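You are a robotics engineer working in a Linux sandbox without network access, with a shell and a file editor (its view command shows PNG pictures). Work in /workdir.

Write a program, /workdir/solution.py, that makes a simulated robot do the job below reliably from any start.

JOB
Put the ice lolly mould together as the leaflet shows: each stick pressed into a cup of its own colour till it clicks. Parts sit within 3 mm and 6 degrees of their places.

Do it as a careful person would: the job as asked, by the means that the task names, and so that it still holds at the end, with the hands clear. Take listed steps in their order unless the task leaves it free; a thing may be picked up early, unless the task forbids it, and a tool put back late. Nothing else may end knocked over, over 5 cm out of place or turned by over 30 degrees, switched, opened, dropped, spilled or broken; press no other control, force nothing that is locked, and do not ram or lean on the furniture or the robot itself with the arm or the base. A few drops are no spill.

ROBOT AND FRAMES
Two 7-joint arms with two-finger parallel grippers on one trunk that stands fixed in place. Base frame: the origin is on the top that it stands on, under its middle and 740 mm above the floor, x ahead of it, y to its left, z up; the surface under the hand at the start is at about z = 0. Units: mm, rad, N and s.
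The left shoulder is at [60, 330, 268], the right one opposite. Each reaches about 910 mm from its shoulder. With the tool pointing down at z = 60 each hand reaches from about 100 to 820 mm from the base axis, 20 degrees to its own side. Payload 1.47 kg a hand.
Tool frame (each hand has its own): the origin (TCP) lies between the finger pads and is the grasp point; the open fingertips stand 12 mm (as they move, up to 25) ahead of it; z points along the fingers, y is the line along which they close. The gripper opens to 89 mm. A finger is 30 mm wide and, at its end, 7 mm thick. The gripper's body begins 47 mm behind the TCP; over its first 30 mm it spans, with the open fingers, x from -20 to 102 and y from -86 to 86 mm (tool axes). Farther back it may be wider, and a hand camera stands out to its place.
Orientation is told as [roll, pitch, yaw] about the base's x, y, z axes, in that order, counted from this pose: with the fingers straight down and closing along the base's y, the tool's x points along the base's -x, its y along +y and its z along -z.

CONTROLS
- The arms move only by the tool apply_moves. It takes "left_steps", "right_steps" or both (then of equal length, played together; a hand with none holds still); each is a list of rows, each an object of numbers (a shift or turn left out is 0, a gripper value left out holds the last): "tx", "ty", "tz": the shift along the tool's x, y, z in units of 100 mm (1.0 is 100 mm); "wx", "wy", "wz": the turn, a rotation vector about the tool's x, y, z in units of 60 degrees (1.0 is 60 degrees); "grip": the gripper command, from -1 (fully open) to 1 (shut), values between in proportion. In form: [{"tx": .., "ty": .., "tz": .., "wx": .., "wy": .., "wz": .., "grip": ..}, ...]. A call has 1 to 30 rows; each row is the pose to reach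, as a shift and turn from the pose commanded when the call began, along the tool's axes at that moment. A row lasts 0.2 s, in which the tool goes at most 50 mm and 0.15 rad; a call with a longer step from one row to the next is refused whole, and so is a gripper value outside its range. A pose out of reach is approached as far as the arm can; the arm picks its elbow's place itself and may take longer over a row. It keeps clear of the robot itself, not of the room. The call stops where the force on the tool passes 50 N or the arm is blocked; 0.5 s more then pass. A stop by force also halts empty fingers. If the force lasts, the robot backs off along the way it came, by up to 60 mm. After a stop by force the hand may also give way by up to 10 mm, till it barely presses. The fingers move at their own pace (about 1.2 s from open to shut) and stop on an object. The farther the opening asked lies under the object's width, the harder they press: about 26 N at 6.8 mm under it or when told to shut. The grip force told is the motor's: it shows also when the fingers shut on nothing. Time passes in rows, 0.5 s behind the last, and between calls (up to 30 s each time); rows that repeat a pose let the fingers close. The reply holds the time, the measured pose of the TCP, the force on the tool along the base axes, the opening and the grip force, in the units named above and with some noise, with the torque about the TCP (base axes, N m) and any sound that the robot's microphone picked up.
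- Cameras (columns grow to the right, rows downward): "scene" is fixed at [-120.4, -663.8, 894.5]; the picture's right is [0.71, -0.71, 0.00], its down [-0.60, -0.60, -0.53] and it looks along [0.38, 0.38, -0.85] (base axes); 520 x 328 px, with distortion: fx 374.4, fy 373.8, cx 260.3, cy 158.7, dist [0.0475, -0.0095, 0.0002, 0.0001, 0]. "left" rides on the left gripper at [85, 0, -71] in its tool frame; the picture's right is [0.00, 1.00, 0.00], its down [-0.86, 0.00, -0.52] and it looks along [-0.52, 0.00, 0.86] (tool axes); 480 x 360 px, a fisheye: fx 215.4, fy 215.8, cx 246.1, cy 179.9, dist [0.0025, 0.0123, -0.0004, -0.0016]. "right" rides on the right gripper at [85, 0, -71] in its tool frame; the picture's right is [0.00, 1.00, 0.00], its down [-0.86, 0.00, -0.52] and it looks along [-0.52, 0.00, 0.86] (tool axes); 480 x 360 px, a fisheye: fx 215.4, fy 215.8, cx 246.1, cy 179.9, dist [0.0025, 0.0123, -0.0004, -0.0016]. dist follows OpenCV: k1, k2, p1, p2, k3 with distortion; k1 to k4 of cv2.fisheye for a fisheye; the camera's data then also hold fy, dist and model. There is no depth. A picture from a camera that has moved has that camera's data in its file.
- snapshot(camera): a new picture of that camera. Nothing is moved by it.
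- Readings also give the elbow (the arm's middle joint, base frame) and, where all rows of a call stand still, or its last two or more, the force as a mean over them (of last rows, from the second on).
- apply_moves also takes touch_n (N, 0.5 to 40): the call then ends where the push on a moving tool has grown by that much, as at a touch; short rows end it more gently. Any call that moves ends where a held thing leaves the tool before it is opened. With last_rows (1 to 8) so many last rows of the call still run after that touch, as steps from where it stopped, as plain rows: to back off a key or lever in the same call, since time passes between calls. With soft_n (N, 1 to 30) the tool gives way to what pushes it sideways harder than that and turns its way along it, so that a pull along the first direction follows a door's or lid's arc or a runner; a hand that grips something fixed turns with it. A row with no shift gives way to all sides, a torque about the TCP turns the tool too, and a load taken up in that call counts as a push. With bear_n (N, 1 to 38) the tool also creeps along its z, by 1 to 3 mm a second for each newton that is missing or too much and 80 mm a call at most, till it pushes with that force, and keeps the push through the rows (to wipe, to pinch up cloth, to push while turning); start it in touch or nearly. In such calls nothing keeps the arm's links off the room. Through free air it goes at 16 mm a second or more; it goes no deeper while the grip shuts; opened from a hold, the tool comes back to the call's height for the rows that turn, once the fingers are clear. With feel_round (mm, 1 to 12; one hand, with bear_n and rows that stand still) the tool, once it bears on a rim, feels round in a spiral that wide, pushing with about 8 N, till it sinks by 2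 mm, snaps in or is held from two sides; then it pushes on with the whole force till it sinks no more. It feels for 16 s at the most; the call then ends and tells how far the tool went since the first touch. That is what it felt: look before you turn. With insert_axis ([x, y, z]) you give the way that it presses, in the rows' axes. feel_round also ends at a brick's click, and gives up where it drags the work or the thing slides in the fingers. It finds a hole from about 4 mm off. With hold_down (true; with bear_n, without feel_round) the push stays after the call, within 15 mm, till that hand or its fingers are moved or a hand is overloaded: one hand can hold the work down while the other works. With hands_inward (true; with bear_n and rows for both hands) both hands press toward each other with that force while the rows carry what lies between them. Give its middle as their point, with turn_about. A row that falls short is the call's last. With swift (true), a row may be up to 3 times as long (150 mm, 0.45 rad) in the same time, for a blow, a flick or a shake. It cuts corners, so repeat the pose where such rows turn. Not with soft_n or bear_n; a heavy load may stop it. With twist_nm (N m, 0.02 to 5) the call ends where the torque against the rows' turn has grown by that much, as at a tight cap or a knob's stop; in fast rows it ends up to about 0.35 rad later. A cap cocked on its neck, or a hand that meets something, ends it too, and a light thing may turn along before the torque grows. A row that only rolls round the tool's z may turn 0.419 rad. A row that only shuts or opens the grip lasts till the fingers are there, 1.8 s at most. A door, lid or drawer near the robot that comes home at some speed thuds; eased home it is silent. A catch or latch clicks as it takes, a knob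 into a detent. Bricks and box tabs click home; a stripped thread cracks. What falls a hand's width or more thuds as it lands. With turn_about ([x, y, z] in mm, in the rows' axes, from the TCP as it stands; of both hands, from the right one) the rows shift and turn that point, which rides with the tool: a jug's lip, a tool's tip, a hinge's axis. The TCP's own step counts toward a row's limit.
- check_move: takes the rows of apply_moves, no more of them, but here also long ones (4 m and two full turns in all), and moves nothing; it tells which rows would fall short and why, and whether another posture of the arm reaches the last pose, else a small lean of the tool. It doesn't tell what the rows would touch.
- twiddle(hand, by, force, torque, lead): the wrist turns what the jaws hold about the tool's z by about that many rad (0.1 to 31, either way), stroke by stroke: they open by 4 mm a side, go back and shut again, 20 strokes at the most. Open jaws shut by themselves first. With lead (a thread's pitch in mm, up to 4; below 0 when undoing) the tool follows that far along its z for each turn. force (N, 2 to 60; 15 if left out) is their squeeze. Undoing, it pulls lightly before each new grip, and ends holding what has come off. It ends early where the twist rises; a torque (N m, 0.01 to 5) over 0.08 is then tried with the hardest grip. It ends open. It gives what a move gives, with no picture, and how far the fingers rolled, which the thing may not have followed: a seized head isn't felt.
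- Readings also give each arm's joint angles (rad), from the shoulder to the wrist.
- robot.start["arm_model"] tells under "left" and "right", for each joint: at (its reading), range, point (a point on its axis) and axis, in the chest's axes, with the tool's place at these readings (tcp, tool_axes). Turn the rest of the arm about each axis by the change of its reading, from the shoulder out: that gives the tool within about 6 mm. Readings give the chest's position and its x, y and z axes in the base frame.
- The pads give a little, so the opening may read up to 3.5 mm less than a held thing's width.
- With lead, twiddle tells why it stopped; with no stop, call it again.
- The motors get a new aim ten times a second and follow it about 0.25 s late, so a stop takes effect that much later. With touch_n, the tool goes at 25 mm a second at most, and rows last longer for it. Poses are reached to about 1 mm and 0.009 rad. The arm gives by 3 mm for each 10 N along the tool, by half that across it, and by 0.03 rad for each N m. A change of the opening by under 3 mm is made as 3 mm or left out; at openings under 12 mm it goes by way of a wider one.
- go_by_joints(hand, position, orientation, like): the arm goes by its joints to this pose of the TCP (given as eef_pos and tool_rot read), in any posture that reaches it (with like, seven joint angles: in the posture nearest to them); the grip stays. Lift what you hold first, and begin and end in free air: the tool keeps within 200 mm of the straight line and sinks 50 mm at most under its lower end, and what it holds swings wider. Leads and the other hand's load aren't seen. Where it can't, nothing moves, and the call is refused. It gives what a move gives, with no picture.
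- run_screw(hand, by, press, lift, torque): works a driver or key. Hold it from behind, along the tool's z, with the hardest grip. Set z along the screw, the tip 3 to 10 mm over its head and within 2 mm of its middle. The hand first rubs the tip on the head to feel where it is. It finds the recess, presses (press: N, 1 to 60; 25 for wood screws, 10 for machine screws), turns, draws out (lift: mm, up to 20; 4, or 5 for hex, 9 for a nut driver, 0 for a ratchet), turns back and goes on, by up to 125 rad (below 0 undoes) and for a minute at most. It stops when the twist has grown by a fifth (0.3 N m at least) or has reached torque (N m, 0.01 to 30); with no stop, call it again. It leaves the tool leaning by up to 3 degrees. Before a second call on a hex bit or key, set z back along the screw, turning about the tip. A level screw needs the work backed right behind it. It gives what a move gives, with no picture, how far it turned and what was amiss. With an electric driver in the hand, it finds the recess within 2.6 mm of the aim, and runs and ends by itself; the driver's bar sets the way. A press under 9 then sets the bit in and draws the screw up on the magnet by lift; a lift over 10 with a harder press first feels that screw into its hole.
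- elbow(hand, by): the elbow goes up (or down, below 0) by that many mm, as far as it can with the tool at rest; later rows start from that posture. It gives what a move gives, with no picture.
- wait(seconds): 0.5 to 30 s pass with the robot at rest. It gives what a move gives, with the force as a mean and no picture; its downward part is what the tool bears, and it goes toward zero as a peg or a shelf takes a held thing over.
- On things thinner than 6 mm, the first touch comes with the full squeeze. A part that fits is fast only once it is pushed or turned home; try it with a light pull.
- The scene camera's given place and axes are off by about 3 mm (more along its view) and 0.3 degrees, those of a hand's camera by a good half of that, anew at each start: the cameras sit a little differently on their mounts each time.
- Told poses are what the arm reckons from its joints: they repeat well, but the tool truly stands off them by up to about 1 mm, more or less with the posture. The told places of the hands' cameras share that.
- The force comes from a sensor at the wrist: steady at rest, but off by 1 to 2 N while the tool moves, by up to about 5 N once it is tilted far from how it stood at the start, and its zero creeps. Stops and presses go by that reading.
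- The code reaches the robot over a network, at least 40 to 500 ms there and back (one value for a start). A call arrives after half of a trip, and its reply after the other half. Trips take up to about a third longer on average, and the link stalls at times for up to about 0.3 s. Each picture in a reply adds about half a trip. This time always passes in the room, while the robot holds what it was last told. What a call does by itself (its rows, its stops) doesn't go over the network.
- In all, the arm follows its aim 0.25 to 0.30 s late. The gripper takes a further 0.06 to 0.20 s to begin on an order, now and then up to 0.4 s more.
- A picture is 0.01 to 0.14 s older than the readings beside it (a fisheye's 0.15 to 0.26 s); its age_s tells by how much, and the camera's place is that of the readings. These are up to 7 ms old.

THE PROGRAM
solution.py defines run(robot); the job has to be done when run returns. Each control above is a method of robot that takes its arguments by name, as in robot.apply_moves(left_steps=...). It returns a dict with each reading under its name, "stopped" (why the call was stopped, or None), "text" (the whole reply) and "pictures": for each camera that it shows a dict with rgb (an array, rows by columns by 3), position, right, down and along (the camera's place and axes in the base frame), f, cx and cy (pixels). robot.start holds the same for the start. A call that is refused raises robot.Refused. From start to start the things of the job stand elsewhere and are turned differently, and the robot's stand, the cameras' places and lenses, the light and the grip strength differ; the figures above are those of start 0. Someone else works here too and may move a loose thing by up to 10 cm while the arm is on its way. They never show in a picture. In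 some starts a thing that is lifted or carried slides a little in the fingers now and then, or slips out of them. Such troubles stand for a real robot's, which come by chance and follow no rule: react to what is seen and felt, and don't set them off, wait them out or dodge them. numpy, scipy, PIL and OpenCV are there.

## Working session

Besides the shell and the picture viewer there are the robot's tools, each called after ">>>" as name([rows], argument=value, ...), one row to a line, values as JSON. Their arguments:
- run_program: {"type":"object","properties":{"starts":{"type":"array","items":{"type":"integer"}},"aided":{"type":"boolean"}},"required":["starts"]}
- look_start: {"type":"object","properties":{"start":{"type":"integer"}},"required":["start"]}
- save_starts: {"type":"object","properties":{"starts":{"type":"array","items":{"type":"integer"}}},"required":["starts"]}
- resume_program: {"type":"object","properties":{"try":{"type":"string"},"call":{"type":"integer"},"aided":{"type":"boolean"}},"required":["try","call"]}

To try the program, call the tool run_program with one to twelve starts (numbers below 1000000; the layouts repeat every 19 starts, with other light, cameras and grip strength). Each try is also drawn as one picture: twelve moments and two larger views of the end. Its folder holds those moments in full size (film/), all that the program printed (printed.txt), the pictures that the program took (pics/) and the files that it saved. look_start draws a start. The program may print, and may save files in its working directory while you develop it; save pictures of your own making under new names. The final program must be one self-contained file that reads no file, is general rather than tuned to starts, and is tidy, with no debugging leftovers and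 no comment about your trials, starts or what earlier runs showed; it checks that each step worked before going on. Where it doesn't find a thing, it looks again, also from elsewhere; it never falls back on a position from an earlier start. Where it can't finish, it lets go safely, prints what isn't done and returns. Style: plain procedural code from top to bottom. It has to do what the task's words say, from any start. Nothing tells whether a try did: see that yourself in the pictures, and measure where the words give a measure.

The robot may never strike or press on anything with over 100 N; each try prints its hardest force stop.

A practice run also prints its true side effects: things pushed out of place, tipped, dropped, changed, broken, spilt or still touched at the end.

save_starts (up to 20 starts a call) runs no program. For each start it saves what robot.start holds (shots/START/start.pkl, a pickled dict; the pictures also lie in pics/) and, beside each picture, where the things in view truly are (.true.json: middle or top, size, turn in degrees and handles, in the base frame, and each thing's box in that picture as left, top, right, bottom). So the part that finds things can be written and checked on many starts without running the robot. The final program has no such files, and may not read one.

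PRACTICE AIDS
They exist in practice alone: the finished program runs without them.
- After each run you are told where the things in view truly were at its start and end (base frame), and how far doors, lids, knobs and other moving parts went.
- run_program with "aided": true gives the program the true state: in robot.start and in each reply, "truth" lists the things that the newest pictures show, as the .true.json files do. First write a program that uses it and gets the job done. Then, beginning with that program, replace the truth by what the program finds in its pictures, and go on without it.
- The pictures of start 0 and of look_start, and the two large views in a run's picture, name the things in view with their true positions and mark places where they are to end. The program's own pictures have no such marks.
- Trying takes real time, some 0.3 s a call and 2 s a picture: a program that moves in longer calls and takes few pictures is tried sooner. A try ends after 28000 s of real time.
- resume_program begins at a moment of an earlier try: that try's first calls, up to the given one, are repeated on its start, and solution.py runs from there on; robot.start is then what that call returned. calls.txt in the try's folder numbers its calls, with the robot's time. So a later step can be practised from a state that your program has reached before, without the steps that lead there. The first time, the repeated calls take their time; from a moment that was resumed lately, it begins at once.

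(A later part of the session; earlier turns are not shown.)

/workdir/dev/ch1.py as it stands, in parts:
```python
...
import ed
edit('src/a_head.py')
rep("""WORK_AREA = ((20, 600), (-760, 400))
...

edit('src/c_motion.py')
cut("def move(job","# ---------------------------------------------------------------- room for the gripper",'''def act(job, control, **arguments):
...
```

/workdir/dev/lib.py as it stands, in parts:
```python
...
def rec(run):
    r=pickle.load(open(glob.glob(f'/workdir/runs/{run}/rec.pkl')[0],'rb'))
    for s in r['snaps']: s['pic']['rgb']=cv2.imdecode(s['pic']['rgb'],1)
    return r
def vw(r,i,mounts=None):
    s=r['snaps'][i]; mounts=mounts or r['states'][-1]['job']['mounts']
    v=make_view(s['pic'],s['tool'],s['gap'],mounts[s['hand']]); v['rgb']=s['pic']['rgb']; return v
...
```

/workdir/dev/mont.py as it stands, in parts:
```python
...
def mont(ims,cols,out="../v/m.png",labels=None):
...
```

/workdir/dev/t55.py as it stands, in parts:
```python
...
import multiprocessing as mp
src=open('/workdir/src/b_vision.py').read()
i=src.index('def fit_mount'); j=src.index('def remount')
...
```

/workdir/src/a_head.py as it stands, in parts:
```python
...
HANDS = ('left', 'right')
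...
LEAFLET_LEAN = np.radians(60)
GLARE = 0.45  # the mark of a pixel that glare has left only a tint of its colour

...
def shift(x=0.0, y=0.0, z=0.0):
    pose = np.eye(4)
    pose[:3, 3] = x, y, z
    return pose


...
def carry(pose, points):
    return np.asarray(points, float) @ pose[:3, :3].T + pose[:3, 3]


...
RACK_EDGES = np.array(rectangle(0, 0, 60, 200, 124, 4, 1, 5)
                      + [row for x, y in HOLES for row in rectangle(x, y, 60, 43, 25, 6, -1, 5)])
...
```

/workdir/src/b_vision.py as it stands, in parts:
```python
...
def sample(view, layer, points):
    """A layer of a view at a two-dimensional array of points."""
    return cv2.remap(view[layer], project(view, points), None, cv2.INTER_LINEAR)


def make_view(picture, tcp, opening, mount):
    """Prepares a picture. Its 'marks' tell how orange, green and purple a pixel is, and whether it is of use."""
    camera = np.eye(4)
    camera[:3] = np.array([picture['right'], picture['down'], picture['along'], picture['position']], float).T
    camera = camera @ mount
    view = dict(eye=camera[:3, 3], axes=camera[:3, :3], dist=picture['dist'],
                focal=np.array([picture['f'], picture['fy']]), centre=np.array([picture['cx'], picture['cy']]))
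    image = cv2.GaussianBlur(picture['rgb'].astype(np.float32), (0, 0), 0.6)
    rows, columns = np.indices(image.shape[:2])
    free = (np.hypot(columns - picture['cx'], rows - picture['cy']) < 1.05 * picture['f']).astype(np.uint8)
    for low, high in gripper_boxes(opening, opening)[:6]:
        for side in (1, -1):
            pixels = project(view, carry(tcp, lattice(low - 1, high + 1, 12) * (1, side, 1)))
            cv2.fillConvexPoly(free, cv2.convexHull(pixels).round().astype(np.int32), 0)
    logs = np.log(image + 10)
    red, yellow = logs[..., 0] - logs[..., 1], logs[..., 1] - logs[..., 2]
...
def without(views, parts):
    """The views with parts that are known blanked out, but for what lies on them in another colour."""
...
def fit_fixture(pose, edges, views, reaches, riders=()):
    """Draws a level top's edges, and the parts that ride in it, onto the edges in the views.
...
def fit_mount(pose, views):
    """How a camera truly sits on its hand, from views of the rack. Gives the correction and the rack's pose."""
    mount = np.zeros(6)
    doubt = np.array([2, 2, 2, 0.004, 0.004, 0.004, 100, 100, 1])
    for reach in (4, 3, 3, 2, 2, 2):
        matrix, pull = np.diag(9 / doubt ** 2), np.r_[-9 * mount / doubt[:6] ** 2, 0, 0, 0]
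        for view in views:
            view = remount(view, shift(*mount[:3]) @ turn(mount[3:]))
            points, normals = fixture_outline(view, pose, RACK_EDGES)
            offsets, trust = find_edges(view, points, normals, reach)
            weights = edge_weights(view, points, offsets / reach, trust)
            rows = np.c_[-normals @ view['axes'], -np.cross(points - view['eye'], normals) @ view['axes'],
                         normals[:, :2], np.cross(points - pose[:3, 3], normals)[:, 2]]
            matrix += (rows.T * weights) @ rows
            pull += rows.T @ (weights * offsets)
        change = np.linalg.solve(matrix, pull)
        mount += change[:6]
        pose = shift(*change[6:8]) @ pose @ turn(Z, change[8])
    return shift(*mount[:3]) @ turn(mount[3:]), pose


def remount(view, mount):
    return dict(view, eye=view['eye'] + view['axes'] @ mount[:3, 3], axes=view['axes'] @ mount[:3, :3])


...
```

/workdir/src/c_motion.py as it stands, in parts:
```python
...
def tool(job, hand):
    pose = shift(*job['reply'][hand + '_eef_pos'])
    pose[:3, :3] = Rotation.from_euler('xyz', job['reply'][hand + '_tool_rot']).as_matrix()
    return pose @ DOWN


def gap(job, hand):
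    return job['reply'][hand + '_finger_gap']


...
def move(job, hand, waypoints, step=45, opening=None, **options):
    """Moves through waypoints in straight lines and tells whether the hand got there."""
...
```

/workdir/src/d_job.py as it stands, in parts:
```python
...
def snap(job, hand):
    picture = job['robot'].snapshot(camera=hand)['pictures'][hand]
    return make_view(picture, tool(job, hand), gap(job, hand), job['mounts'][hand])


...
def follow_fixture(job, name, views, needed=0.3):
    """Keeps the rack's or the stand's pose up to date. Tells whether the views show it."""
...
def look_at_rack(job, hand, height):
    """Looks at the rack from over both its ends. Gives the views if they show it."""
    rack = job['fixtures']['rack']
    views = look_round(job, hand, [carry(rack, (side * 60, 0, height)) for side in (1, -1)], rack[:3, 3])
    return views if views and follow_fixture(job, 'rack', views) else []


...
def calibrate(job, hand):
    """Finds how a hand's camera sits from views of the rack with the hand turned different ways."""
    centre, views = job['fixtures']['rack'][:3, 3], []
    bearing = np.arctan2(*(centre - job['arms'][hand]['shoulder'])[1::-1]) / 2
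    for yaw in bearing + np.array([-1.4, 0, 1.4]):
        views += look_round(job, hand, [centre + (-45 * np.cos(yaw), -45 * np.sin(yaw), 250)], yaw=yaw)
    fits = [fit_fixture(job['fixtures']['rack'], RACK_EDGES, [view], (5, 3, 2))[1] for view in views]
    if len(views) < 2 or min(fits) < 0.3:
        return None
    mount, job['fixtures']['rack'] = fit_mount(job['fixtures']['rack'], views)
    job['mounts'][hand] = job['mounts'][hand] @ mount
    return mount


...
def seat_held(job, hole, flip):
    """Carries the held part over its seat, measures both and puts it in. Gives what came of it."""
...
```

```bash
cd /workdir; sed -n 310,600p src/d_job.py; cat dev/wrap.py dev/lib.py
```

```text
    start = tool(job, hand)
    job['held'] = dict(hand=hand, part=part, grasp=grasp)
    move(job, hand, [shift(z=55) @ start], step=12)
    move(job, hand, [raised(tool(job, hand), start[2, 3] + 90)], step=30)
    see_held(job, [snap(job, hand)], fresh=True)
    return 'held'


def hand_over(job, takers):
    """Passes the held part to the other hand in the air. Tells whether that worked."""
    held = job['held']
    giver, taker = held['hand'], other(held['hand'])
    for way in ways_to_meet(job, takers)[:4]:
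        grasp = way['grasp']
        park(job, taker)
        given, goal = way['pose'] @ held['grasp']['pose'], way['pose'] @ grasp['pose']
        if not travel(job, giver, given, [given @ shift(z=-90)]):
            job['shunned'][giver].append((given, 3))
            continue
        if not travel(job, taker, goal @ shift(z=-150), [goal], grasp['width'] + 22):
            job['shunned'][taker].append((goal, 3))
            continue
        move(job, taker, [goal @ shift(z=-60)], opening=grasp['width'] + 22)
        see_held(job, [snap(job, giver), snap(job, taker)], fresh=True)
        goal = tool(job, giver) @ inverse(held['grasp']['pose']) @ grasp['pose']
        fits = fit_together(held['grasp'], [grasp])[0] >= 0 and in_reach(job, taker, [goal @ shift(z=-45), goal])
        if not fits or not close_on(job, taker, goal, grasp, 22):
            move(job, taker, [tool(job, taker) @ shift(z=-90)])
            return False
        pose = tool(job, giver) @ inverse(held['grasp']['pose'])
        set_gap(job, giver, held['grasp']['width'] + 12)
        job['held'] = dict(held, hand=taker, grasp=dict(grasp, pose=inverse(pose) @ tool(job, taker)))
        move(job, giver, [tool(job, giver) @ shift(z=-90)], step=20)
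        see_held(job, [snap(job, giver), snap(job, taker)], fresh=True)
        park(job, giver)
        return True
    park(job, taker)
    return False


def let_go(job):
    hand, grasp = job['held']['hand'], job['held']['grasp']
    job['held'] = None
    set_gap(job, hand, grasp['width'] + 13)
    move(job, hand, [shift(z=45) @ tool(job, hand)], step=15)
    move(job, hand, [shift(z=35) @ tool(job, hand)], opening=FULL_GAP)


def height_over(job, hand, goal):
    return tool(job, hand)[2, 3] - goal[2, 3]


def lower_cup(job, seat):
    """Lowers the held cup into its hole and lets go. Leans it a little to each side if its foot rests on the rim."""
    hand, band = job['held']['hand'], shift(z=65)
    for lean in ((0, 0, 0), (0.07, 0, 0), (-0.07, 0, 0), (0, 0.08, 0), (0, -0.08, 0)):
        goal = seat @ band @ turn(lean) @ inverse(band) @ job['held']['grasp']['pose']
        move(job, hand, [shift(z=66) @ goal])
        if move(job, hand, [shift(z=11) @ goal], step=5, touch_n=6):
            move(job, hand, [shift(z=-5) @ goal], step=3, touch_n=4)
        if height_over(job, hand, goal) < 12:
            let_go(job)
            return 'seated'
        move(job, hand, [raised(tool(job, hand), goal[2, 3] + 66)], step=15)
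    return 'stuck'


def push(job, hand):
    """Pushes down on what the hand touches till it clicks, harder if need be, and eases off again."""
    for force in (24, 36):
        if not job['clicked']:
            down = -Z @ tool(job, hand)[:3, :3]
            act(job, 'apply_moves', **{hand + '_steps': [{}] * 6}, bear_n=force, insert_axis=down.tolist())
    move(job, hand, [shift(z=0.3 * max(0.0, job['reply'][hand + '_ft_force'][2])) @ tool(job, hand)])


def press_stick(job, seat):
    """Presses the held stick into its cup and lets go. Tries a little to each side if its plug rests on the rim."""
    hand, grasp = job['held']['hand'], job['held']['grasp']
    goal = seat @ grasp['pose']
    move(job, hand, [shift(z=62) @ goal])
    move(job, hand, [shift(z=28) @ goal], step=5, touch_n=6)
    if height_over(job, hand, goal) > 38:
        move(job, hand, [raised(tool(job, hand), goal[2, 3] + 62)], step=15)
        return 'stuck'
    job['clicked'] = False
    for offset in ((0, 0), (3, 0), (-3, 0), (0, 2.5), (0, -2.5)):
        aim = seat @ shift(*offset) @ grasp['pose']
        if any(offset):
            move(job, hand, [shift(z=8) @ tool(job, hand), shift(z=15) @ aim], step=4)
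        move(job, hand, [shift(z=-5) @ aim], step=3, touch_n=18)
        push(job, hand)
        if job['clicked'] or height_over(job, hand, goal) < 1:
            break
    let_go(job)
    return 'seated' if job['clicked'] else 'left in the cup'


def press_home(job, hole):
    """Feels with shut fingers for a stick in a cup and presses it down. Tells whether one is home there."""
    top = seat_pose(job, 'stick', hole) @ shift(z=HEIGHT['stick'] + tip_reach(0))
    goals = np.array([top @ turn(Z, yaw) @ DOWN for yaw in np.radians(np.arange(0, 360, 30))])
    points, boxes = obstacles(job, top[:3, 3]), gripper_boxes(0, 0)
    room = [crowding(clearance(shift(z=-4) @ goal, boxes, points)) for goal in goals]
    ways = sorted((cost, hand, i) for hand in HANDS for i, cost in enumerate(strain(job, hand, goals) + room)
                  if np.isfinite(cost))
    for _, hand, i in ways[:4]:
        park(job, other(hand))
        if travel(job, hand, shift(z=45) @ goals[i], [goals[i]], opening=0):
            set_gap(job, hand, 0)
            move(job, hand, [shift(z=-5) @ goals[i]], step=3, touch_n=4)
            job['clicked'] = False
            felt = job['reply']['stopped'] and height_over(job, hand, goals[i]) > -3
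            if felt:
                push(job, hand)
            home = felt and (job['clicked'] or abs(height_over(job, hand, goals[i])) < 2.5)
            move(job, hand, [shift(z=45) @ tool(job, hand)], step=15)
            return home
    return False


def seat_held(job, hole, flip):
    """Carries the held part over its seat, measures both and puts it in. Gives what came of it."""
    held = job['held']
    hand, kind = held['hand'], held['part']['kind']
    hover = shift(z=70 if kind == 'cup' else 62)
    park(job, other(hand))
    goal = seat_pose(job, kind, hole) @ flip @ held['grasp']['pose']
    if np.linalg.norm((hover @ goal - tool(job, hand))[:3, 3]) > 15 or angle_between(goal, tool(job, hand)) > 0.2:
        if not travel(job, hand, hover @ goal, [goal]):
            job['shunned'][hand].append((goal, 30))
            return 'out of reach'
    view = snap(job, hand)
    part = dict(held['part'], pose=tool(job, hand) @ inverse(held['grasp']['pose']))
    if not follow_fixture(job, 'rack', without([view], [part]), 0.42):
        return 'moved' if look_at_rack(job, hand, 350) else 'rack lost'
    see_held(job, [view])
    seat = seat_pose(job, kind, hole) @ flip
    goal = seat @ held['grasp']['pose']
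    if np.linalg.norm((hover @ goal - tool(job, hand))[:3, 3]) > 15 or angle_between(goal, tool(job, hand)) > 0.2:
        return 'moved'
    outcome = lower_cup(job, seat) if kind == 'cup' else press_stick(job, seat)
    if outcome == 'stuck':
        job['shunned'][hand].append((goal, 12))
    return outcome


def put_down(job):
    """Lays the held part on a free spot of the table, or where it is if no such spot is in reach."""
    hand, part, grasp = (job['held'][key] for key in ('hand', 'part', 'grasp'))
    body = carry(inverse(grasp['pose']), SKIN[part['kind']])
    park(job, other(hand))
    spots = np.array([(x, y, 0.0) for x in range(160, 381, 40) for y in range(-640, 241, 40)])
    room = [apart(obstacles(job, spot), spot).min(initial=130) for spot in spots]
    costs = np.abs(np.linalg.norm(spots - job['arms'][hand]['shoulder'], axis=1) - 450) / 10 - room
    height = max(body[:, 2].max() - 2, tip_reach(0))
    spots = spots[np.argsort(costs)[:6]]
    for goal in [shift(x, y, height) @ turn(Z, yaw) @ DOWN for x, y, _ in spots for yaw in (0, 1.5, -1.5)]:
        if travel(job, hand, shift(z=70) @ goal, [goal]):
            break
    move(job, hand, [shift(z=height - tool(job, hand)[2, 3]) @ tool(job, hand)], step=5, touch_n=4)
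    let_go(job)


def ways_to_regrasp(job, hole, cost):
    """Grasps by the other hand that lead to a seat, at once or by handing the part back, each with its cost."""
    hand, grasp, kind = job['held']['hand'], job['held']['grasp'], job['held']['part']['kind']
    seats = seat_costs(job, kind, hole)
    takers, back = ways_on(job, kind, grasp, seats[other(hand)]), 8 + seats[hand].min()
    if back >= min([cost - 6] + [way[0] for way in takers]):
        return takers
    leans = np.array([abs(one['pose'][2, 2]) for one in job['grasps'][kind]])
    sideways = ways_on(job, kind, grasp, np.where(leans < 0.3, leans, np.inf))
    return [(back + extra, one) for extra, one in sideways if ways_on(job, kind, one, seats[hand])]


def deliver(job, hole):
    """Brings the held part to its seat, by way of the other hand if need be. Gives what came of it."""
    kind, outcomes = job['held']['part']['kind'], []
    while len(outcomes) < 9 and outcomes.count('stuck') < 2 and 'rack lost' not in outcomes:
        costs, flips = ways_to_seat(job, job['held']['hand'], [job['held']['grasp']], kind, hole)
        cost = costs.min()
        takers = ways_to_regrasp(job, hole, cost) if cost > 8 else []
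        if takers and takers[0][0] + 6 < min(cost, 30):
            outcomes.append(hand_over(job, takers[:4]))
        else:
            outcomes.append(seat_held(job, hole, flips[costs.argmin()]) if cost < 30 else 'stuck')
        if not job['held']:
            return outcomes[-1]
    put_down(job)
    return 'put down'


def candidates(job, kind, colour):
    return [part for part in job['loose'] if part['kind'] == kind and part['colour'] == colour]


def on_rack(job, parts):
    return [part for part in parts if is_over(job['fixtures'], 'rack', middle(part))]


def fill(job, kind, hole):
    """Fetches a part for a hole and seats it. Gives what came of it."""
    colour = job['plan'][hole]
    wanted = job['plan'].count(colour) - sum(part['kind'] == kind and part['colour'] == colour for part in seated(job))
    if kind == 'stick' and len(candidates(job, kind, colour)) < wanted and press_home(job, hole):
        return 'seated'
    for spot in [spot for one, spot in job['unsure'] if one == colour][:3]:
        if len(candidates(job, kind, colour)) < wanted:
            look_closely(job, hand_for(spot), spot)
    if (kind, hole) in job['done']:
        return 'seated'
    parts = on_rack(job, candidates(job, kind, colour)) or candidates(job, kind, colour)
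    if not parts:
        return 'not found'
    rest = [one for one in job['loose'] if all(one is not part for part in parts)]
    seats = seat_costs(dict(job, loose=rest), kind, hole)
    way = best_way(job, parts, seats)
    spot = middle(way['part'] if way else parts[0])
    views = look_closely(job, way['hand'] if way else hand_for(spot), spot)
    parts = [part for part in candidates(job, kind, colour) if apart(middle(part), spot) < 60]
    if not parts or (kind, hole) in job['done']:
        return 'moved'
    for _ in range(5):
        way = best_way(job, parts, seats)
        outcome = pick_up(job, way, views) if way else 'blocked'
        if outcome != 'out of reach':
            break
    return deliver(job, hole) if outcome == 'held' else outcome


def new_job(robot):
    """All that the program knows, as it stands before the first look.

    fixtures: the poses of the rack, the stand and the leaflet; plan: the colour for each hole;
    loose: the parts still to be seated; unsure: coloured spots that want a closer look;
    done: the kind and hole of each seated part; held: the part in a hand, with the grasp;
    mounts: the corrections of the cameras' poses; shunned: poses that did not work, each with a penalty.
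    """
    chest = np.array(robot.start['chest position'])
    arms = {hand: dict(model, chest=chest, shoulder=chest + model['point'][0])
            for hand, model in robot.start['arm_model'].items()}
    columns = [(*arm['shoulder'][:2], 70, 340) for arm in arms.values()] + [(*chest[:2], 60, 200)]
    trunk = np.array([(x + radius * np.cos(a), y + radius * np.sin(a), z) for x, y, radius, top in columns
                      for a in np.arange(0, 6.28, 0.1) for z in range(0, top, 7)])
    return dict(robot=robot, reply=robot.start, arms=arms, trunk=trunk, clutter=np.zeros((0, 3)),
                mounts={hand: np.eye(4) for hand in HANDS}, calibrated=set(), shunned={hand: [] for hand in HANDS},
                grasps={kind: list_grasps(kind) for kind in PIECES}, least_room=1, surveys=0,
                fixtures={}, printed=None, plan=None, loose=[], unsure=[], done=[], held=None, clicked=False)


def run(robot):
    job = new_job(robot)
    while job['plan'] is None and job['surveys'] < 4:
        survey(job)
    if job['plan'] is None:
        print('Nothing is done: the rack or the leaflet was not found.')
        return
    tasks = [(kind, hole) for kind in PIECES for hole in range(len(HOLES))]
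    setbacks = dict.fromkeys(tasks, 0)
    while True:
        ready = [(kind, hole) for kind, hole in tasks if (kind, hole) not in job['done'] and setbacks[kind, hole] < 8
                 and (kind == 'cup' or ('cup', hole) in job['done'])]
        if not ready:
            break
        task = min(ready, key=lambda one: (not on_rack(job, candidates(job, one[0], job['plan'][one[1]])),
                                           tasks.index(one) // 3, setbacks[one]))
        job['least_room'] = np.clip(2 - setbacks[task], -3, 1)
        try:
            outcome = fill(job, *task)
        except Dropped:
            outcome = 'dropped'
        setbacks[task] += 1
        if outcome == 'seated' and task not in job['done']:
            job['done'].append(task)
        if outcome in ('not found', 'dropped', 'put down'):
            survey(job)
        if len(job['done']) == len(tasks):
            check_seats(job, look_at_rack(job, 'right', 300))
    for hand in HANDS:
        park(job, hand)
    for kind, hole in tasks:
        if (kind, hole) not in job['done']:
            print(f"Not done: the {COLOURS[job['plan'][hole]]} {kind} for hole {hole + 1}.")
    if len(job['done']) == len(tasks):
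        print('The mould is put together.')


# ======== development logging only ========
import pickle as _pk, time as _tm, traceback as _tb
_L = dict(f=None, depth=0, truth=None, snaps=[], job=None, states=[], calls=0, faults=0)
FAULT = 0.0
def _log(*a):
    job = _L['job']
    _L['f'].write(f"{job['reply']['time'] if job else 0:6.1f} c{_L['calls']:<4d}" + '  ' * _L['depth'] + ' '.join(str(x) for x in a) + '\n'); _L['f'].flush()
def _v(v, n=1): return np.round(np.asarray(v, float), n).tolist()
def _p(part):
    pose = part['pose']; c = middle(part); tilt = np.degrees(np.arccos(np.clip(pose[2, 2], -1, 1))); yaw = np.degrees(np.arctan2(pose[1, 0], pose[0, 0]))
    s = f"{COLOURS[part['colour']][:2]}-{part['kind']}{_v(c, 0)} t{tilt:.0f} y{yaw:.0f} sup{part.get('support', 0):.2f} sc{part.get('score', 0):.0f}"
    ts = [t for t in _L['truth'] or [] if t['name'] == f"{COLOURS[part['colour']]} lolly {part['kind']}"]
    if ts:
        t = min(ts, key=lambda t: np.linalg.norm(c - t['centre']))
        s += f" ERR{_v(c - t['centre'])} dt{tilt - t['tilt']:.0f} dy{(yaw - t['yaw'] + 90) % 180 - 90:.0f}"
    return s
def _g(g): a = g['pose']; return f"w{g['width']} z{_v(a[:3, 2], 2)} tip{_v(a[:3, 3] + tip_reach(g['width']) * a[:3, 2])}"
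def _fx(job, name):
    if name not in job['fixtures']: return 'none'
    p = job['fixtures'][name]; yaw = np.degrees(np.arctan2(p[1, 0], p[0, 0])); s = f"{_v(p[:2, 3])} y{yaw:.1f}"
    ts = [t for t in _L['truth'] or [] if t['name'] == {'rack': 'lolly rack', 'stand': 'lolly stick board'}.get(name)]
    return s + (f" ERR{_v(p[:2, 3] - ts[0]['centre'][:2])} {(yaw - ts[0]['yaw'] + 90) % 180 - 90:.1f}" if ts else '')
def _wrap(name, before=None, after=None):
    f = globals().get(name)
    if f is None: return
    def g(*a, **k):
        _L['job'] = a[0]
        if before: _log(name, before(*a, **k)); _L['depth'] += 1
        try: r = f(*a, **k)
        except Dropped:
            if name == 'fill': _log('fill -> DROPPED')
            raise
        finally:
            if before: _L['depth'] -= 1
        t = after(r, *a, **k) if after else None
        if t is not None: _log(name, '->', t)
        return r
    globals()[name] = g
def _state(job):
    import copy
    _L['states'].append(dict(calls=_L['calls'], snaps=len(_L['snaps']), job=copy.deepcopy({k: v for k, v in job.items() if k not in ('robot', 'grasps', 'trunk', 'reply')}), reply={k: v for k, v in job['reply'].items() if k not in ('pictures', 'text', 'truth')}))
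    return f"S{len(_L['states']) - 1}"
def _held(job):
    h = job['held']
    if not h: return 'NOTHING HELD'
    return h['hand'] + ' ' + _p(dict(h['part'], pose=tool(job, h['hand']) @ inverse(h['grasp']['pose']), support=_L.get('sup', 0), score=_L.get('edges', 0))) + ' ' + _g(h['grasp']) + f" gap {gap(job, h['hand'])} P{len(_L['snaps']) - 1}"
_judge = judge_part
def judge_part(part, views, fixtures):
    r = _judge(part, views, fixtures)
    if not fixtures and r['edges'] > _L.get('edges', 0): _L['sup'], _L['edges'] = r['support'], r['edges']
    return r
_wrap('fill', lambda job, kind, hole: f"{kind} {hole} {COLOURS[job['plan'][hole]]} {_state(job)}", lambda r, *a: str(r).upper() if r != 'seated' else r)
_wrap('survey', lambda job: job['surveys'], lambda r, job: f"rack {_fx(job, 'rack')} stand {_fx(job, 'stand')} leaflet {_fx(job, 'leaflet')} plan {job['plan']} loose {len(job['loose'])} unsure {[(c, _v(s[:2], 0)) for c, s in job['unsure']]} mounts {[_v(m[:3, 3]) for m in job['mounts'].values()]}")
_wrap('look_closely', None, lambda r, job, hand, p: f"{hand} {_v(p, 0)} views {len(r)} P{len(_L['snaps']) - 1} loose {len(job['loose'])} " + ' | '.join(_p(q) for q in job['loose'] if np.linalg.norm((middle(q) - p)[:2]) < 45) + ' ' + _state(job))
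_wrap('pick_up', lambda job, way, views: f"{way['hand']} cost {way['cost']:.1f} {_g(way['grasp'])} spare {way['spare']} skew {np.degrees(angle_between(way['aim'], way['grasp']['pose'])):.0f}", lambda r, *a: None if r == 'held' else r.upper())
_wrap('close_on', None, lambda r, job, hand, goal, grasp, spare: f"{r} gap {gap(job, hand)} off {_v((inverse(goal) @ tool(job, hand))[:3, 3])}")
_see = see_held
def see_held(job, views, **k):
    _L['sup'] = _L['edges'] = 0
    if job['held']: _state(job)
    r = _see(job, views, **k); _log('see_held ->', _held(job), f"S{len(_L['states']) - 1}"); return r
_wrap('hand_over', lambda job, takers: _g(takers[0][1]) + ' ' + _state(job), lambda r, *a: None if r else 'FAILED')
_wrap('seat_held', None, lambda r, *a: None if r == 'seated' else r.upper())
for _n in ('lower_cup', 'press_stick', 'press_home'): _wrap(_n, None, lambda r, job, *a: f"{r} rack {_fx(job, 'rack')}")
_hov = height_over
def height_over(job, hand, goal):
    _log('off', _v(tool(job, hand)[:3, 3] - goal[:3, 3]), 'F', job['reply'][hand + '_ft_force']); return _hov(job, hand, goal)
_wrap('check_seats', None, lambda r, job, views: f"{len(job['done'])} P{len(_L['snaps']) - 1} {_state(job)}")
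_wrap('travel', None, lambda r, job, hand, goal, *a, **k: None if r else f"FAILED {hand} {_v(goal[:3, 3], 0)} z{_v(goal[:3, 2], 2)}")
_wrap('follow_fixture', None, lambda r, job, name, views, *a: None if r else f"LOST {name}")
_wrap('put_down', lambda job: 'PUT DOWN', lambda r, job: r)
def _moved(truth):
    for t in truth or []:
        if 'centre' in t and not t['name'].endswith(('cup', 'stick')):
            old = _L.setdefault('where', {}).get(t['name']); _L['where'][t['name']] = t
            if old and np.linalg.norm(np.array(old['centre']) - t['centre']) > 5: _log('TRUTH MOVED', t['name'], old['centre'], old.get('yaw'), '->', t['centre'], t.get('yaw'))
class _Robot:
    def __init__(self, robot): self.r = robot; self.start = robot.start; self.Refused = robot.Refused
    def __getattr__(self, name):
        def call(**k):
            _L['calls'] += 1
            job = _L['job']
            if FAULT and name == 'apply_moves' and job and job['held'] and job['held']['hand'] + '_steps' in k and 'touch_n' not in k and 'bear_n' not in k:
                key = job['held']['hand'] + '_steps'; rows = k[key]
                if len(rows) > 3 and 'grip' not in rows[0] and _L['faults'] < 4 and _RNG.random() < FAULT:
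                    _L['faults'] += 1; n = max(1, int(len(rows) * _RNG.random() ** 0.4 + 0.5)); _L['calls'] += 2
                    r = self.r.apply_moves(**{key: rows[:n]}); self.r.apply_moves(**{key: [dict(grip=grip_value(job['held']['grasp']['width'] + 22))]})
                    _log('INJECTED DROP', r[job['held']['hand'] + '_eef_pos']); return self.r.apply_moves(**{key: [dict(grip=1.0)]})
            try: r = getattr(self.r, name)(**k)
            except self.r.Refused as e:
                _log('REFUSED', name, str(e)[:200]); raise
            if name == 'snapshot':
                job = _L['job']; h = k['camera']; _moved(r.get('truth')); _L['truth'] = r.get('truth')
                if h != 'scene':
                    pic = dict(r['pictures'][h]); pic['rgb'] = cv2.imencode('.png', pic['rgb'])[1]
                    _L['snaps'].append(dict(pic=pic, hand=h, tool=tool(job, h), gap=gap(job, h), truth=r.get('truth'), calls=_L['calls']))
            elif name == 'check_move':
                if 'every row is in reach' not in r: _log('check:', r['text'][:230].replace('\n', ' '))
            else:
                hs = [h for h in HANDS if h + '_steps' in k or k.get('hand') == h]
                if name == 'go_by_joints': _log('go_by_joints', hs, _v(k['position'], 0), 'like', _v(k.get('like', [])), 'q', _v(r[hs[0] + '_joint angles']))
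                if r.get('stopped') or 'heard' in r: _log('stop:' if r.get('stopped') else 'sound:', str(r.get('stopped'))[:70], r.get('heard', ''), [(r[h + '_eef_pos'], r[h + '_ft_force']) for h in hs])
            return r
        return call
_run = run
_MODEL = {'left': {'at': [0.84387, 0.13648, 0.0466, 1.49732, -0.00663, 1.50849, -2.25165], 'range': [[-3.05433, 3.05433], [-2.02458, 2.05949], [-3.05433, 3.05433], [-0.05236, 3.15905], [-3.05433, 3.05433], [-1.65806, 3.10669], [-3.05433, 3.05433]], 'point': [[60.0, 330.0, 0.0], [60.0, 330.0, 0.0], [86.5, 300.2, 290.3], [119.2, 259.8, 283.2], [337.7, -9.4, 339.0], [337.7, -9.4, 339.0], [385.5, -68.5, 241.9]], 'axis': [[0.0, 0.0, -1.0], [0.7472, 0.6646, 0.0], [-0.0904, 0.1017, -0.9907], [0.7771, 0.6294, -0.0063], [-0.6278, 0.7758, 0.0629], [0.7774, 0.6291, 0.0003], [0.0001, -0.0006, 1.0]], 'slides': [False, False, False, False, False, False, False], 'tcp': [385.5, -68.4, 92.1], 'tool_axes': [[-1.0, 0.0005, 0.0001], [0.0005, 1.0, 0.0006], [-0.0001, 0.0006, -1.0]]}, 'right': {'at': [-0.94736, -0.65502, 0.33877, 2.18166, 0.20316, 1.58563, 2.47121], 'range': [[-3.05433, 3.05433], [-2.02458, 2.05949], [-3.05433, 3.05433], [-0.05236, 3.15905], [-3.05433, 3.05433], [-1.65806, 3.10669], [-3.05433, 3.05433]], 'point': [[60.0, -330.0, 0.0], [60.0, -330.0, 0.0], [-44.2, -185.1, 232.4], [-7.1, -206.8, 262.5], [269.8, -406.9, 343.9], [269.8, -406.9, 343.9], [329.3, -454.3, 246.9]], 'axis': [[0.0, 0.0, 1.0], [0.8119, 0.5838, 0.0], [-0.3557, 0.4946, 0.793], [0.612, 0.7645, -0.2024], [0.7826, -0.6223, 0.0159], [0.6224, 0.7827, -0.0007], [0.0003, -0.0012, -1.0]], 'slides': [False, False, False, False, False, False, False], 'tcp': [329.3, -454.5, 97.1], 'tool_axes': [[-1.0, 0.0013, -0.0003], [0.0013, 1.0, -0.0012], [0.0003, -0.0012, -1.0]]}}
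def run(robot):
    global _RNG; _RNG = np.random.default_rng(int(abs(robot.start['left_eef_pos'][0] * 1000 + robot.start['pictures'].get('scene', {}).get('f', 1) * 77)))
    robot.start.setdefault('arm_model', _MODEL)
    _L['f'] = open('log.txt', 'w'); t0 = _tm.process_time(); t1 = _tm.time()
    try: _run(_Robot(robot))
    except Exception: _log(_tb.format_exc()); print('EXCEPTION')
    _log('END cpu %.0f real %.0f' % (_tm.process_time() - t0, _tm.time() - t1), 'done', len(_L['job']['done']))
    _pk.dump(dict(snaps=_L['snaps'], states=_L['states']), open('rec.pkl', 'wb'))
import pickle,glob,time,sys
exec(''.join(open(f).read() for f in sorted(glob.glob('/workdir/src/[a-d]_*.py'))))
def load(run): return pickle.load(open((glob.glob(f'/workdir/runs/{run}/log.pkl')+glob.glob(f'/workdir/runs/{run}*/log.pkl'))[0],'rb'))
def tool_of(st,h):
    T=np.eye(4); T[:3,:3]=Rotation.from_euler('xyz',st[h+'_tool_rot']).as_matrix(); T=T@DOWN; T[:3,3]=st[h+'_eef_pos']; return T
def views_of(L):
    out=[]
    for l in L:
        v=make_view(l['pic'],tool_of(l['state'],l['cam']),l['state'][l['cam']+'_finger_gap'],np.eye(4)); v['tag']=l['tag']; v['cam']=l['cam']; v['rgb']=l['pic']['rgb']; out.append(v)
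    return out
def truth_of(L):
    T={}
    for l in L:
        for t in l['truth']:
            if 'centre' in t: T[(t['name'],tuple(t['centre']))]=t
    return list(T.values())
def yaw_of(p): return np.degrees(np.arctan2(p[1,0],p[0,0]))
def w180(a): return (a+90)%180-90
def draw(view,parts,fix={},s=2):
    im=cv2.resize(view['rgb'],None,fx=s,fy=s,interpolation=cv2.INTER_CUBIC)
    def dots(P,c):
        for u,v in (project(view,P)+.5)*s-.5:
            if 0<=u<im.shape[1]-1 and 0<=v<im.shape[0]-1: im[int(round(v)),int(round(u))]=c
    for p in parts:
        try: dots(part_outline(view,p)[0],(0,255,255))
        except Exception as e: pass
    for n,e in (('rack',RACK_EDGES),('stand',STAND_EDGES)):
        if n in fix: dots(fixture_outline(view,fix[n],e)[0],(255,0,0))
    return im
from mont import mont
def rec(run):
    r=pickle.load(open(glob.glob(f'/workdir/runs/{run}/rec.pkl')[0],'rb'))
    for s in r['snaps']: s['pic']['rgb']=cv2.imdecode(s['pic']['rgb'],1)
    return r
def vw(r,i,mounts=None):
    s=r['snaps'][i]; mounts=mounts or r['states'][-1]['job']['mounts']
    v=make_view(s['pic'],s['tool'],s['gap'],mounts[s['hand']]); v['rgb']=s['pic']['rgb']; return v
def zoom(view,c,parts=(),size=130,px=450,fix={}):
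    c=np.array(c,float); ax,P=window(view,c,px,size/px)
    view=dict(view); im=np.ascontiguousarray(sample(view,'rgb',P)); fr=sample(view,'marks',P)[...,3]
    im[(cv2.dilate(fr,np.ones((3,3)))>0.02)&(fr<=0.02)]=(255,0,0)
    for p in parts:
        pts,n=part_outline(view,p); o,tr=find_edges(view,pts,n,2.5,p['colour'])
        for q,t in zip(flatten(view,c,ax,pts)*px/size+px/2,tr): cv2.circle(im,(int(q[0]),int(q[1])),1,(0,255,255) if t>.5 else (255,0,255),-1)
    return im[::-1,::-1]
_G={}
def jobof(r,i):
    st=r['states'][i]
    if not _G:
        class R: start=pickle.load(open('/workdir/shots/0/start.pkl','rb'))
        _G.update(new_job(R))
    job=dict(_G,shunned={h:[] for h in HANDS}); job.update(st['job']); job['fixtures']=dict(job['fixtures']); job['reply']=st['reply']
    if job['held']: job['held']=dict(job['held'])
    return job
def heldpart(job):
    h=job['held']; return dict(h['part'],pose=tool(job,h['hand'])@inverse(h['grasp']['pose']))
```

```bash
cd /workdir; ls runs | tail -15; ls runs/027_start112 runs/027_start112/pics | head -30; cat dev/reg.py; ls dev; cat dev/mont.py; nproc
```

```text
025_start108
025_start109
025_start110
025_start111
026_start111
027_start111
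027_start112
027_start113
027_start114
027_start115
027_start116
027_start117
027_start118
027_start128
027_start130
runs/027_start112:
calls.txt
film
film.png
log.txt
pics
printed.txt
rec.pkl
solution.py

runs/027_start112/pics:
000_left.json
000_left.png
000_right.json
000_right.png
000_scene.json
000_scene.png
006_left.json
006_left.png
010_left.json
010_left.png
013_left.json
013_left.png
021_right.json
021_right.png
025_right.json
025_right.png
028_right.json
028_right.png
036_right.json
import sys,glob,pickle,re,os
os.environ['OMP_NUM_THREADS']=os.environ['OPENBLAS_NUM_THREADS']='1'
src=sys.argv[1]
exec(open('lib.py').read().replace("/workdir/src/",f"/workdir/{src}/"))
cv2.setNumThreads(1)
from multiprocessing import Pool
def cmp(p,t):
    tilt=np.degrees(np.arccos(np.clip(p['pose'][2,2],-1,1)))
    return float(np.linalg.norm(middle(p)-t['centre'])),float(abs(tilt-t['tilt'])),p['kind']==t['name'].split()[-1]
def one(name):
    r=rec(name); out={}
    for line in open(f'/workdir/runs/{name}/log.txt'):
        m=re.search(r'look_closely -> \w+ \[(.*?)\] views (\d) P(\d+).* S(\d+)',line)
        s=re.search(r'check_seats -> (\d+) P(\d+) S(\d+)',line)
        if m:
            spot=np.array(eval(m[1])); n,P,S=map(int,m.groups()[1:]); Ps=range(P-n+1,P+1)
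        elif s and int(s[1])<12:
            P,S=int(s[2]),int(s[3]); Ps=range(P-5,P+1) if S else range(6); spot=None
        else: continue
        if not len(Ps): continue
        job=jobof(r,S); views=[vw(r,i) for i in Ps]
        T={}
        for i in (Ps if spot is None else Ps[-1:]):
            for t in r['snaps'][i]['truth'] or []:
                if t['name'].endswith(('cup','stick')) and 'centre' in t: T[t['name'],tuple(np.round(np.array(t['centre'])/4))]=t
        seats=[middle(p) for p in seated(job)]
        T=[t for t in T.values() if all(np.linalg.norm(c-t['centre'])>6 for c in seats)]
        if spot is None: f,u=find_parts(views,job['fixtures'],seated(job),WORK_AREA)
        else:
            T=sorted(T,key=lambda t:apart(np.array(t['centre']),spot))[:1]
            if not T or apart(np.array(T[0]['centre']),spot)>45: continue
            kept=[p for p in job['loose'] if apart(middle(p),np.array(T[0]['centre']))>25 or COLOURS[p['colour']] not in T[0]['name']]
            f,u=find_parts(views,job['fixtures'],seated(job)+kept,area_round(spot,70))
        for t in T:
            c=[cmp(p,t) for p in f if COLOURS[p['colour']] in t['name']]
            out[name,S,spot is None,t['name'],tuple(np.round(t['centre'])),round(t['tilt'])]=min(c) if c else (999,0,False)
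    return out
if __name__=='__main__':
    names=[p.split('/')[-1] for pat in sys.argv[2:] for p in sorted(glob.glob(f'/workdir/runs/{pat}_start*'))]
    with Pool(os.cpu_count()) as pool: res={k:v for o in pool.map(one,names,1) for k,v in o.items()}
    pickle.dump(res,open(f'/tmp/reg_{src}.pkl','wb'))
    for sv in (True,False):
        v=[x for k,x in res.items() if k[2]==sv]
        print('survey' if sv else 'close',len(v),'good',sum(d<7 and a<20 and k for d,a,k in v),'wrong',sum(d<45 and not(d<7 and a<20 and k) for d,a,k in v),'missing',sum(d>=45 for d,a,k in v))
base.py
bik.py
cam.py
ch1.py
colstat.py
e1.py
e2.py
e3.py
e4.py
e5.py
e6.py
ed.py
final_v8.py
kin.py
lg.py
lib.py
mont.py
reg.py
regc.py
sl.sh
t1.py
t10.py
t11.py
t12.py
t13.py
t14.py
t15.py
t16.py
t17.py
t18.py
t19.py
t2.py
t20.py
t21.py
t22.py
t23.py
t24.py
t25.py
t3.py
t30.py
t31.py
t32.py
t33.py
t34.py
t35.py
t36.py
t37.py
t38.py
t39.py
t4.py
t40.py
t41.py
t5.py
t50.py
t51.py
t52.py
t53.py
t54.py
t55.py
t56.py
t57.py
t58.py
t6.py
t7.py
t8.py
t9.py
t_ik.py
v
wrap.py
import sys,pickle,numpy as np,cv2
def mont(ims,cols,out="../v/m.png",labels=None):
    h=max(i.shape[0] for i in ims); w=max(i.shape[1] for i in ims)
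    rows=(len(ims)+cols-1)//cols
    W=np.zeros((rows*h,cols*w,3),np.uint8)
    for k,i in enumerate(ims):
        i=np.ascontiguousarray(i)
        if labels is not None: cv2.putText(i,str(labels[k]),(3,14),cv2.FONT_HERSHEY_SIMPLEX,0.5,(255,0,0),1,cv2.LINE_AA)
        W[(k//cols)*h:(k//cols)*h+i.shape[0],(k%cols)*w:(k%cols)*w+i.shape[1]]=i
    cv2.imwrite(out,W[...,::-1])
2
```

```bash
cd /workdir/dev; cat > t60.py <<'EOF'
from lib import *
import os,re
from PIL import Image
seen={}
for d in sorted(glob.glob('/workdir/runs/*_start*')):
    s=int(d.split('start')[-1])
    if os.path.exists(d+'/pics/000_left.png'): seen.setdefault(s,d)
rows=[];ims=[]
for s,d in sorted(seen.items()):
    for h in HANDS:
        im=np.array(Image.open(f'{d}/pics/000_{h}.png').convert('RGB')).astype(np.float32)
        b=im[335:358,200:290].reshape(-1,3)
        m=b.mean(0); l=np.log(m+10)
        rows.append((s,h,m,l[0]-l[1],l[1]-l[2]))
        if s in (112,111,100): ims.append(im.astype(np.uint8))
a=np.array([(r[3],r[4]) for r in rows]); print(len(a),np.median(a,0),a.std(0))
print(np.percentile([r[2][1] for r in rows],[0,10,50,90,100]))
for r in sorted(rows,key=lambda r:-np.abs(np.array(r[3:])-np.median(a,0)).max())[:10]: print(r[0],r[1],r[2].round(),np.round(r[3:],3))
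mont(ims,2,'/workdir/dev/v/m.png')
EOF
python t60.py
```

```text
122 [0.11357832 0.13607717] [0.04517328 0.04026495]
[ 74.30096436  82.2289856   98.11690521 119.5013504  147.03912354]
112 left [ 97. 123. 128.] [-0.217 -0.04 ]
103 left [128.  98.  79.] [0.247 0.19 ]
103 right [110.  87.  71.] [0.208 0.18 ]
13 left [107. 104.  94.] [0.031 0.086]
100 right [97. 83. 65.] [0.135 0.215]
108 left [108.  88.  70.] [0.192 0.203]
78 left [100.  85.  67.] [0.141 0.211]
109 right [98. 82. 65.] [0.157 0.209]
3 left [130. 123. 115.] [0.053 0.064]
16 left [116. 109. 102.] [0.056 0.067]
```

View /workdir/dev/v/m.png

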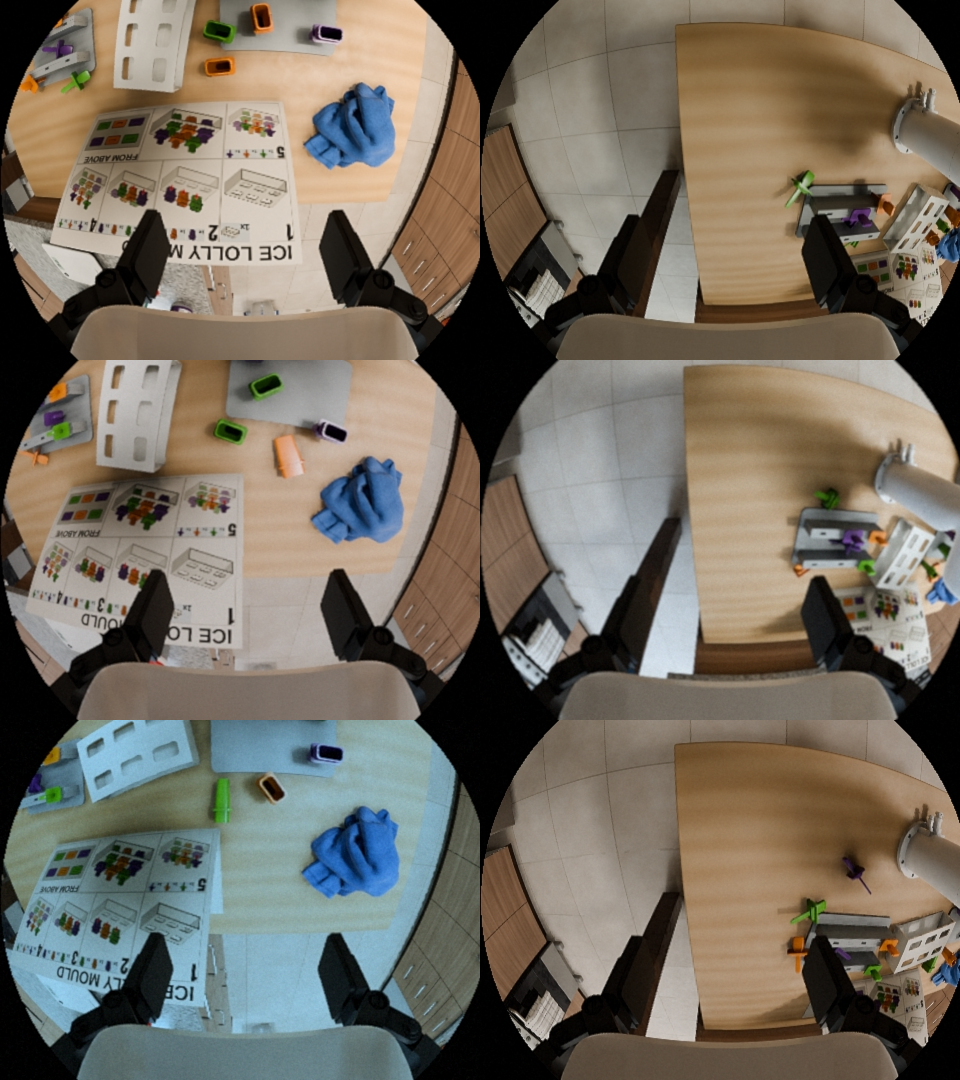

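```bash
cd /workdir; python - <<'EOF'
import re
def sub(f,a,b):
    s=open(f).read(); assert s.count(a)==1,(f,a,s.count(a)); open(f,'w').write(s.replace(a,b))
A,B,C,D=('src/'+n for n in ('a_head.py','b_vision.py','c_motion.py','d_job.py'))
# 1 calibration
sub(B,"    for reach in (4, 3, 3, 2, 2, 2):\n        matrix, pull = np.diag(9","    for reach in np.repeat((7, 5, 3, 2), 3):\n        matrix, pull = np.diag(9")
sub(D,"""    fits = [fit_fixture(job['fixtures']['rack'], RACK_EDGES, [view], (5, 3, 2))[1] for view in views]
    if len(views) < 2 or min(fits) < 0.3:
        return None
    mount, job['fixtures']['rack'] = fit_mount(job['fixtures']['rack'], views)
    job['mounts'][hand] = job['mounts'][hand] @ mount
    return mount
""","""    mount, rack = fit_mount(job['fixtures']['rack'], views)
    if len(views) < 2 or any(fit_fixture(rack, RACK_EDGES, [remount(view, mount)], (2,))[1] < 0.3 for view in views):
        return None
    job['fixtures']['rack'], job['mounts'][hand] = rack, job['mounts'][hand] @ mount
    return mount
""")
sub(D,"    while job['plan'] is None and job['surveys'] < 4:","    while (job['plan'] is None or len(job['calibrated']) < len(HANDS)) and job['surveys'] < 4:")
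# 2 rack lost
sub(D,'''def seat_held(job, hole, flip):
    """Carries the held part over its seat, measures both and puts it in. Gives what came of it."""''','''def seat_held(job, hole, flip, rack_seen):
    """Carries the held part over its seat, measures both and puts it in. Gives what came of it.

    The rack has to show from over the seat, unless it has just been seen from higher up.
    """''')
sub(D,"""    if not follow_fixture(job, 'rack', without([view], [part]), 0.42):
        return 'moved' if look_at_rack(job, hand, 350) else 'rack lost'""","""    if not follow_fixture(job, 'rack', without([view], [part]), 0.42) and not rack_seen:
        return 'rack seen' if look_at_rack(job, hand, 350) else 'rack lost'""")
sub(D,"""        else:
            outcomes.append(seat_held(job, hole, flips[costs.argmin()]) if cost < 30 else 'stuck')
""","""        elif cost < 30:
            outcomes.append(seat_held(job, hole, flips[costs.argmin()], outcomes[-1:] == ['rack seen']))
        else:
            outcomes.append('stuck')
""")
# 3 hand over
sub(D,"""            move(job, taker, [tool(job, taker) @ shift(z=-90)])
            return False
""","""            job['shunned'][taker].append((way['pose'] @ grasp['pose'], 3))
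            move(job, taker, [tool(job, taker) @ shift(z=-90)])
            return False
""")
# 4 white balance
sub(A,"GLARE = 0.45","BODY_TINT = np.array([1.13, 1.0, 0.86])  # the gripper's body in the light that the table throws back\nGLARE = 0.45")
sub(B,'''def make_view(picture, tcp, opening, mount):''','''def white_balance(picture):
    """The gains that take a hand camera's colour cast away, from the gripper's body at the picture's lower edge."""
    body = picture['rgb'][-20:, 200:280].mean((0, 1))
    return (BODY_TINT * body[1] / body).astype(np.float32)


def make_view(picture, tcp, opening, mount, gains):''')
sub(B,"cv2.GaussianBlur(picture['rgb'].astype(np.float32), (0, 0), 0.6)","cv2.GaussianBlur(picture['rgb'] * gains, (0, 0), 0.6)")
sub(D,"gap(job, hand), job['mounts'][hand])","gap(job, hand), job['mounts'][hand], job['gains'][hand])")
sub(D,"""    mounts: the corrections of the cameras' poses; shunned: poses that did not work, each with a penalty.
""","""    mounts, gains: the corrections of the cameras' poses and colours;
    shunned: poses that did not work, each with a penalty.
""")
sub(D,"""                grasps={kind: list_grasps""","""                gains={hand: white_balance(robot.start['pictures'][hand]) for hand in HANDS},
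                grasps={kind: list_grasps""")
L='dev/lib.py'
sub(L,"""    for s in r['snaps']: s['pic']['rgb']=cv2.imdecode(s['pic']['rgb'],1)
""","""    for s in r['snaps']: s['pic']['rgb']=cv2.imdecode(s['pic']['rgb'],1)
    d=glob.glob(f'/workdir/runs/{run}/rec.pkl')[0][:-8]
    import os
    r['gains']={h:(white_balance(dict(rgb=cv2.imread(f'{d}/pics/000_{h}.png')[...,::-1])) if os.path.exists(f'{d}/pics/000_{h}.png') and not os.environ.get('NOWB') else np.ones(3,np.float32)) for h in HANDS}
""")
sub(L,"mounts[s['hand']]); v['rgb']","mounts[s['hand']],r['gains'][s['hand']]); v['rgb']")
EOF
./mk.sh final; awk 'length>120' solution.py
cd dev; cat > t61.py <<'EOF'
from lib import *
rows=[]
for d in sorted(glob.glob('/workdir/runs/0[12]*_start*/rec.pkl')):
    name=d.split('/')[-2]
    if not any(name.startswith(p) for p in ('015','018','019','027')): continue
    r=rec(name); rack=r['states'][0]['job']['fixtures'].get('rack')
    if rack is None: continue
    P=carry(rack,[[(x,y,60) for x in (-93,-31,31,93) for y in range(-50,51,10)]])
    for h,I in (('right',range(6,9)),('left',range(9,12))):
        o=[]
        for on in (0,1):
            px=[]
            for i in I:
                v=vw(r,i); v['raw']=v['rgb'].astype(np.float32)
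                ok=sample(v,'marks',P)[0,:,3]>0.9
                px.append(sample(v,'image' if on else 'raw',P)[0][ok])
            l=np.log(np.median(np.vstack(px),0)+10); o+=[l[0]-l[1],l[1]-l[2]]
        rows.append(o)
        if max(abs(o[2]),abs(o[3]-0.02))>0.05 or abs(o[0])>0.1: print(name,h,np.round(o,3))
a=np.array(rows); print(len(a),np.median(a,0).round(3),a.std(0).round(3),np.percentile(a,[2,98],axis=0).round(3))
EOF
python t61.py
```

```text
1632 solution.py
015_start1 left [0.068 0.055 0.041 0.077]
015_start16 left [-0.025 -0.002  0.031  0.072]
018_start16 left [-0.026  0.     0.032  0.072]
018_start30 right [0.015 0.038 0.04  0.072]
019_start75 right [ 0.025  0.016 -0.025 -0.035]
027_start112 left [-0.305 -0.133  0.032  0.05 ]
027_start117 left [ 0.009  0.026 -0.021 -0.032]
027_start118 left [0.002 0.009 0.043 0.078]
027_start130 left [-0.019  0.011  0.041  0.085]
72 [0.002 0.011 0.011 0.031] [0.043 0.023 0.019 0.032] [[-0.056 -0.013 -0.026 -0.031]
 [ 0.054  0.051  0.041  0.078]]
```

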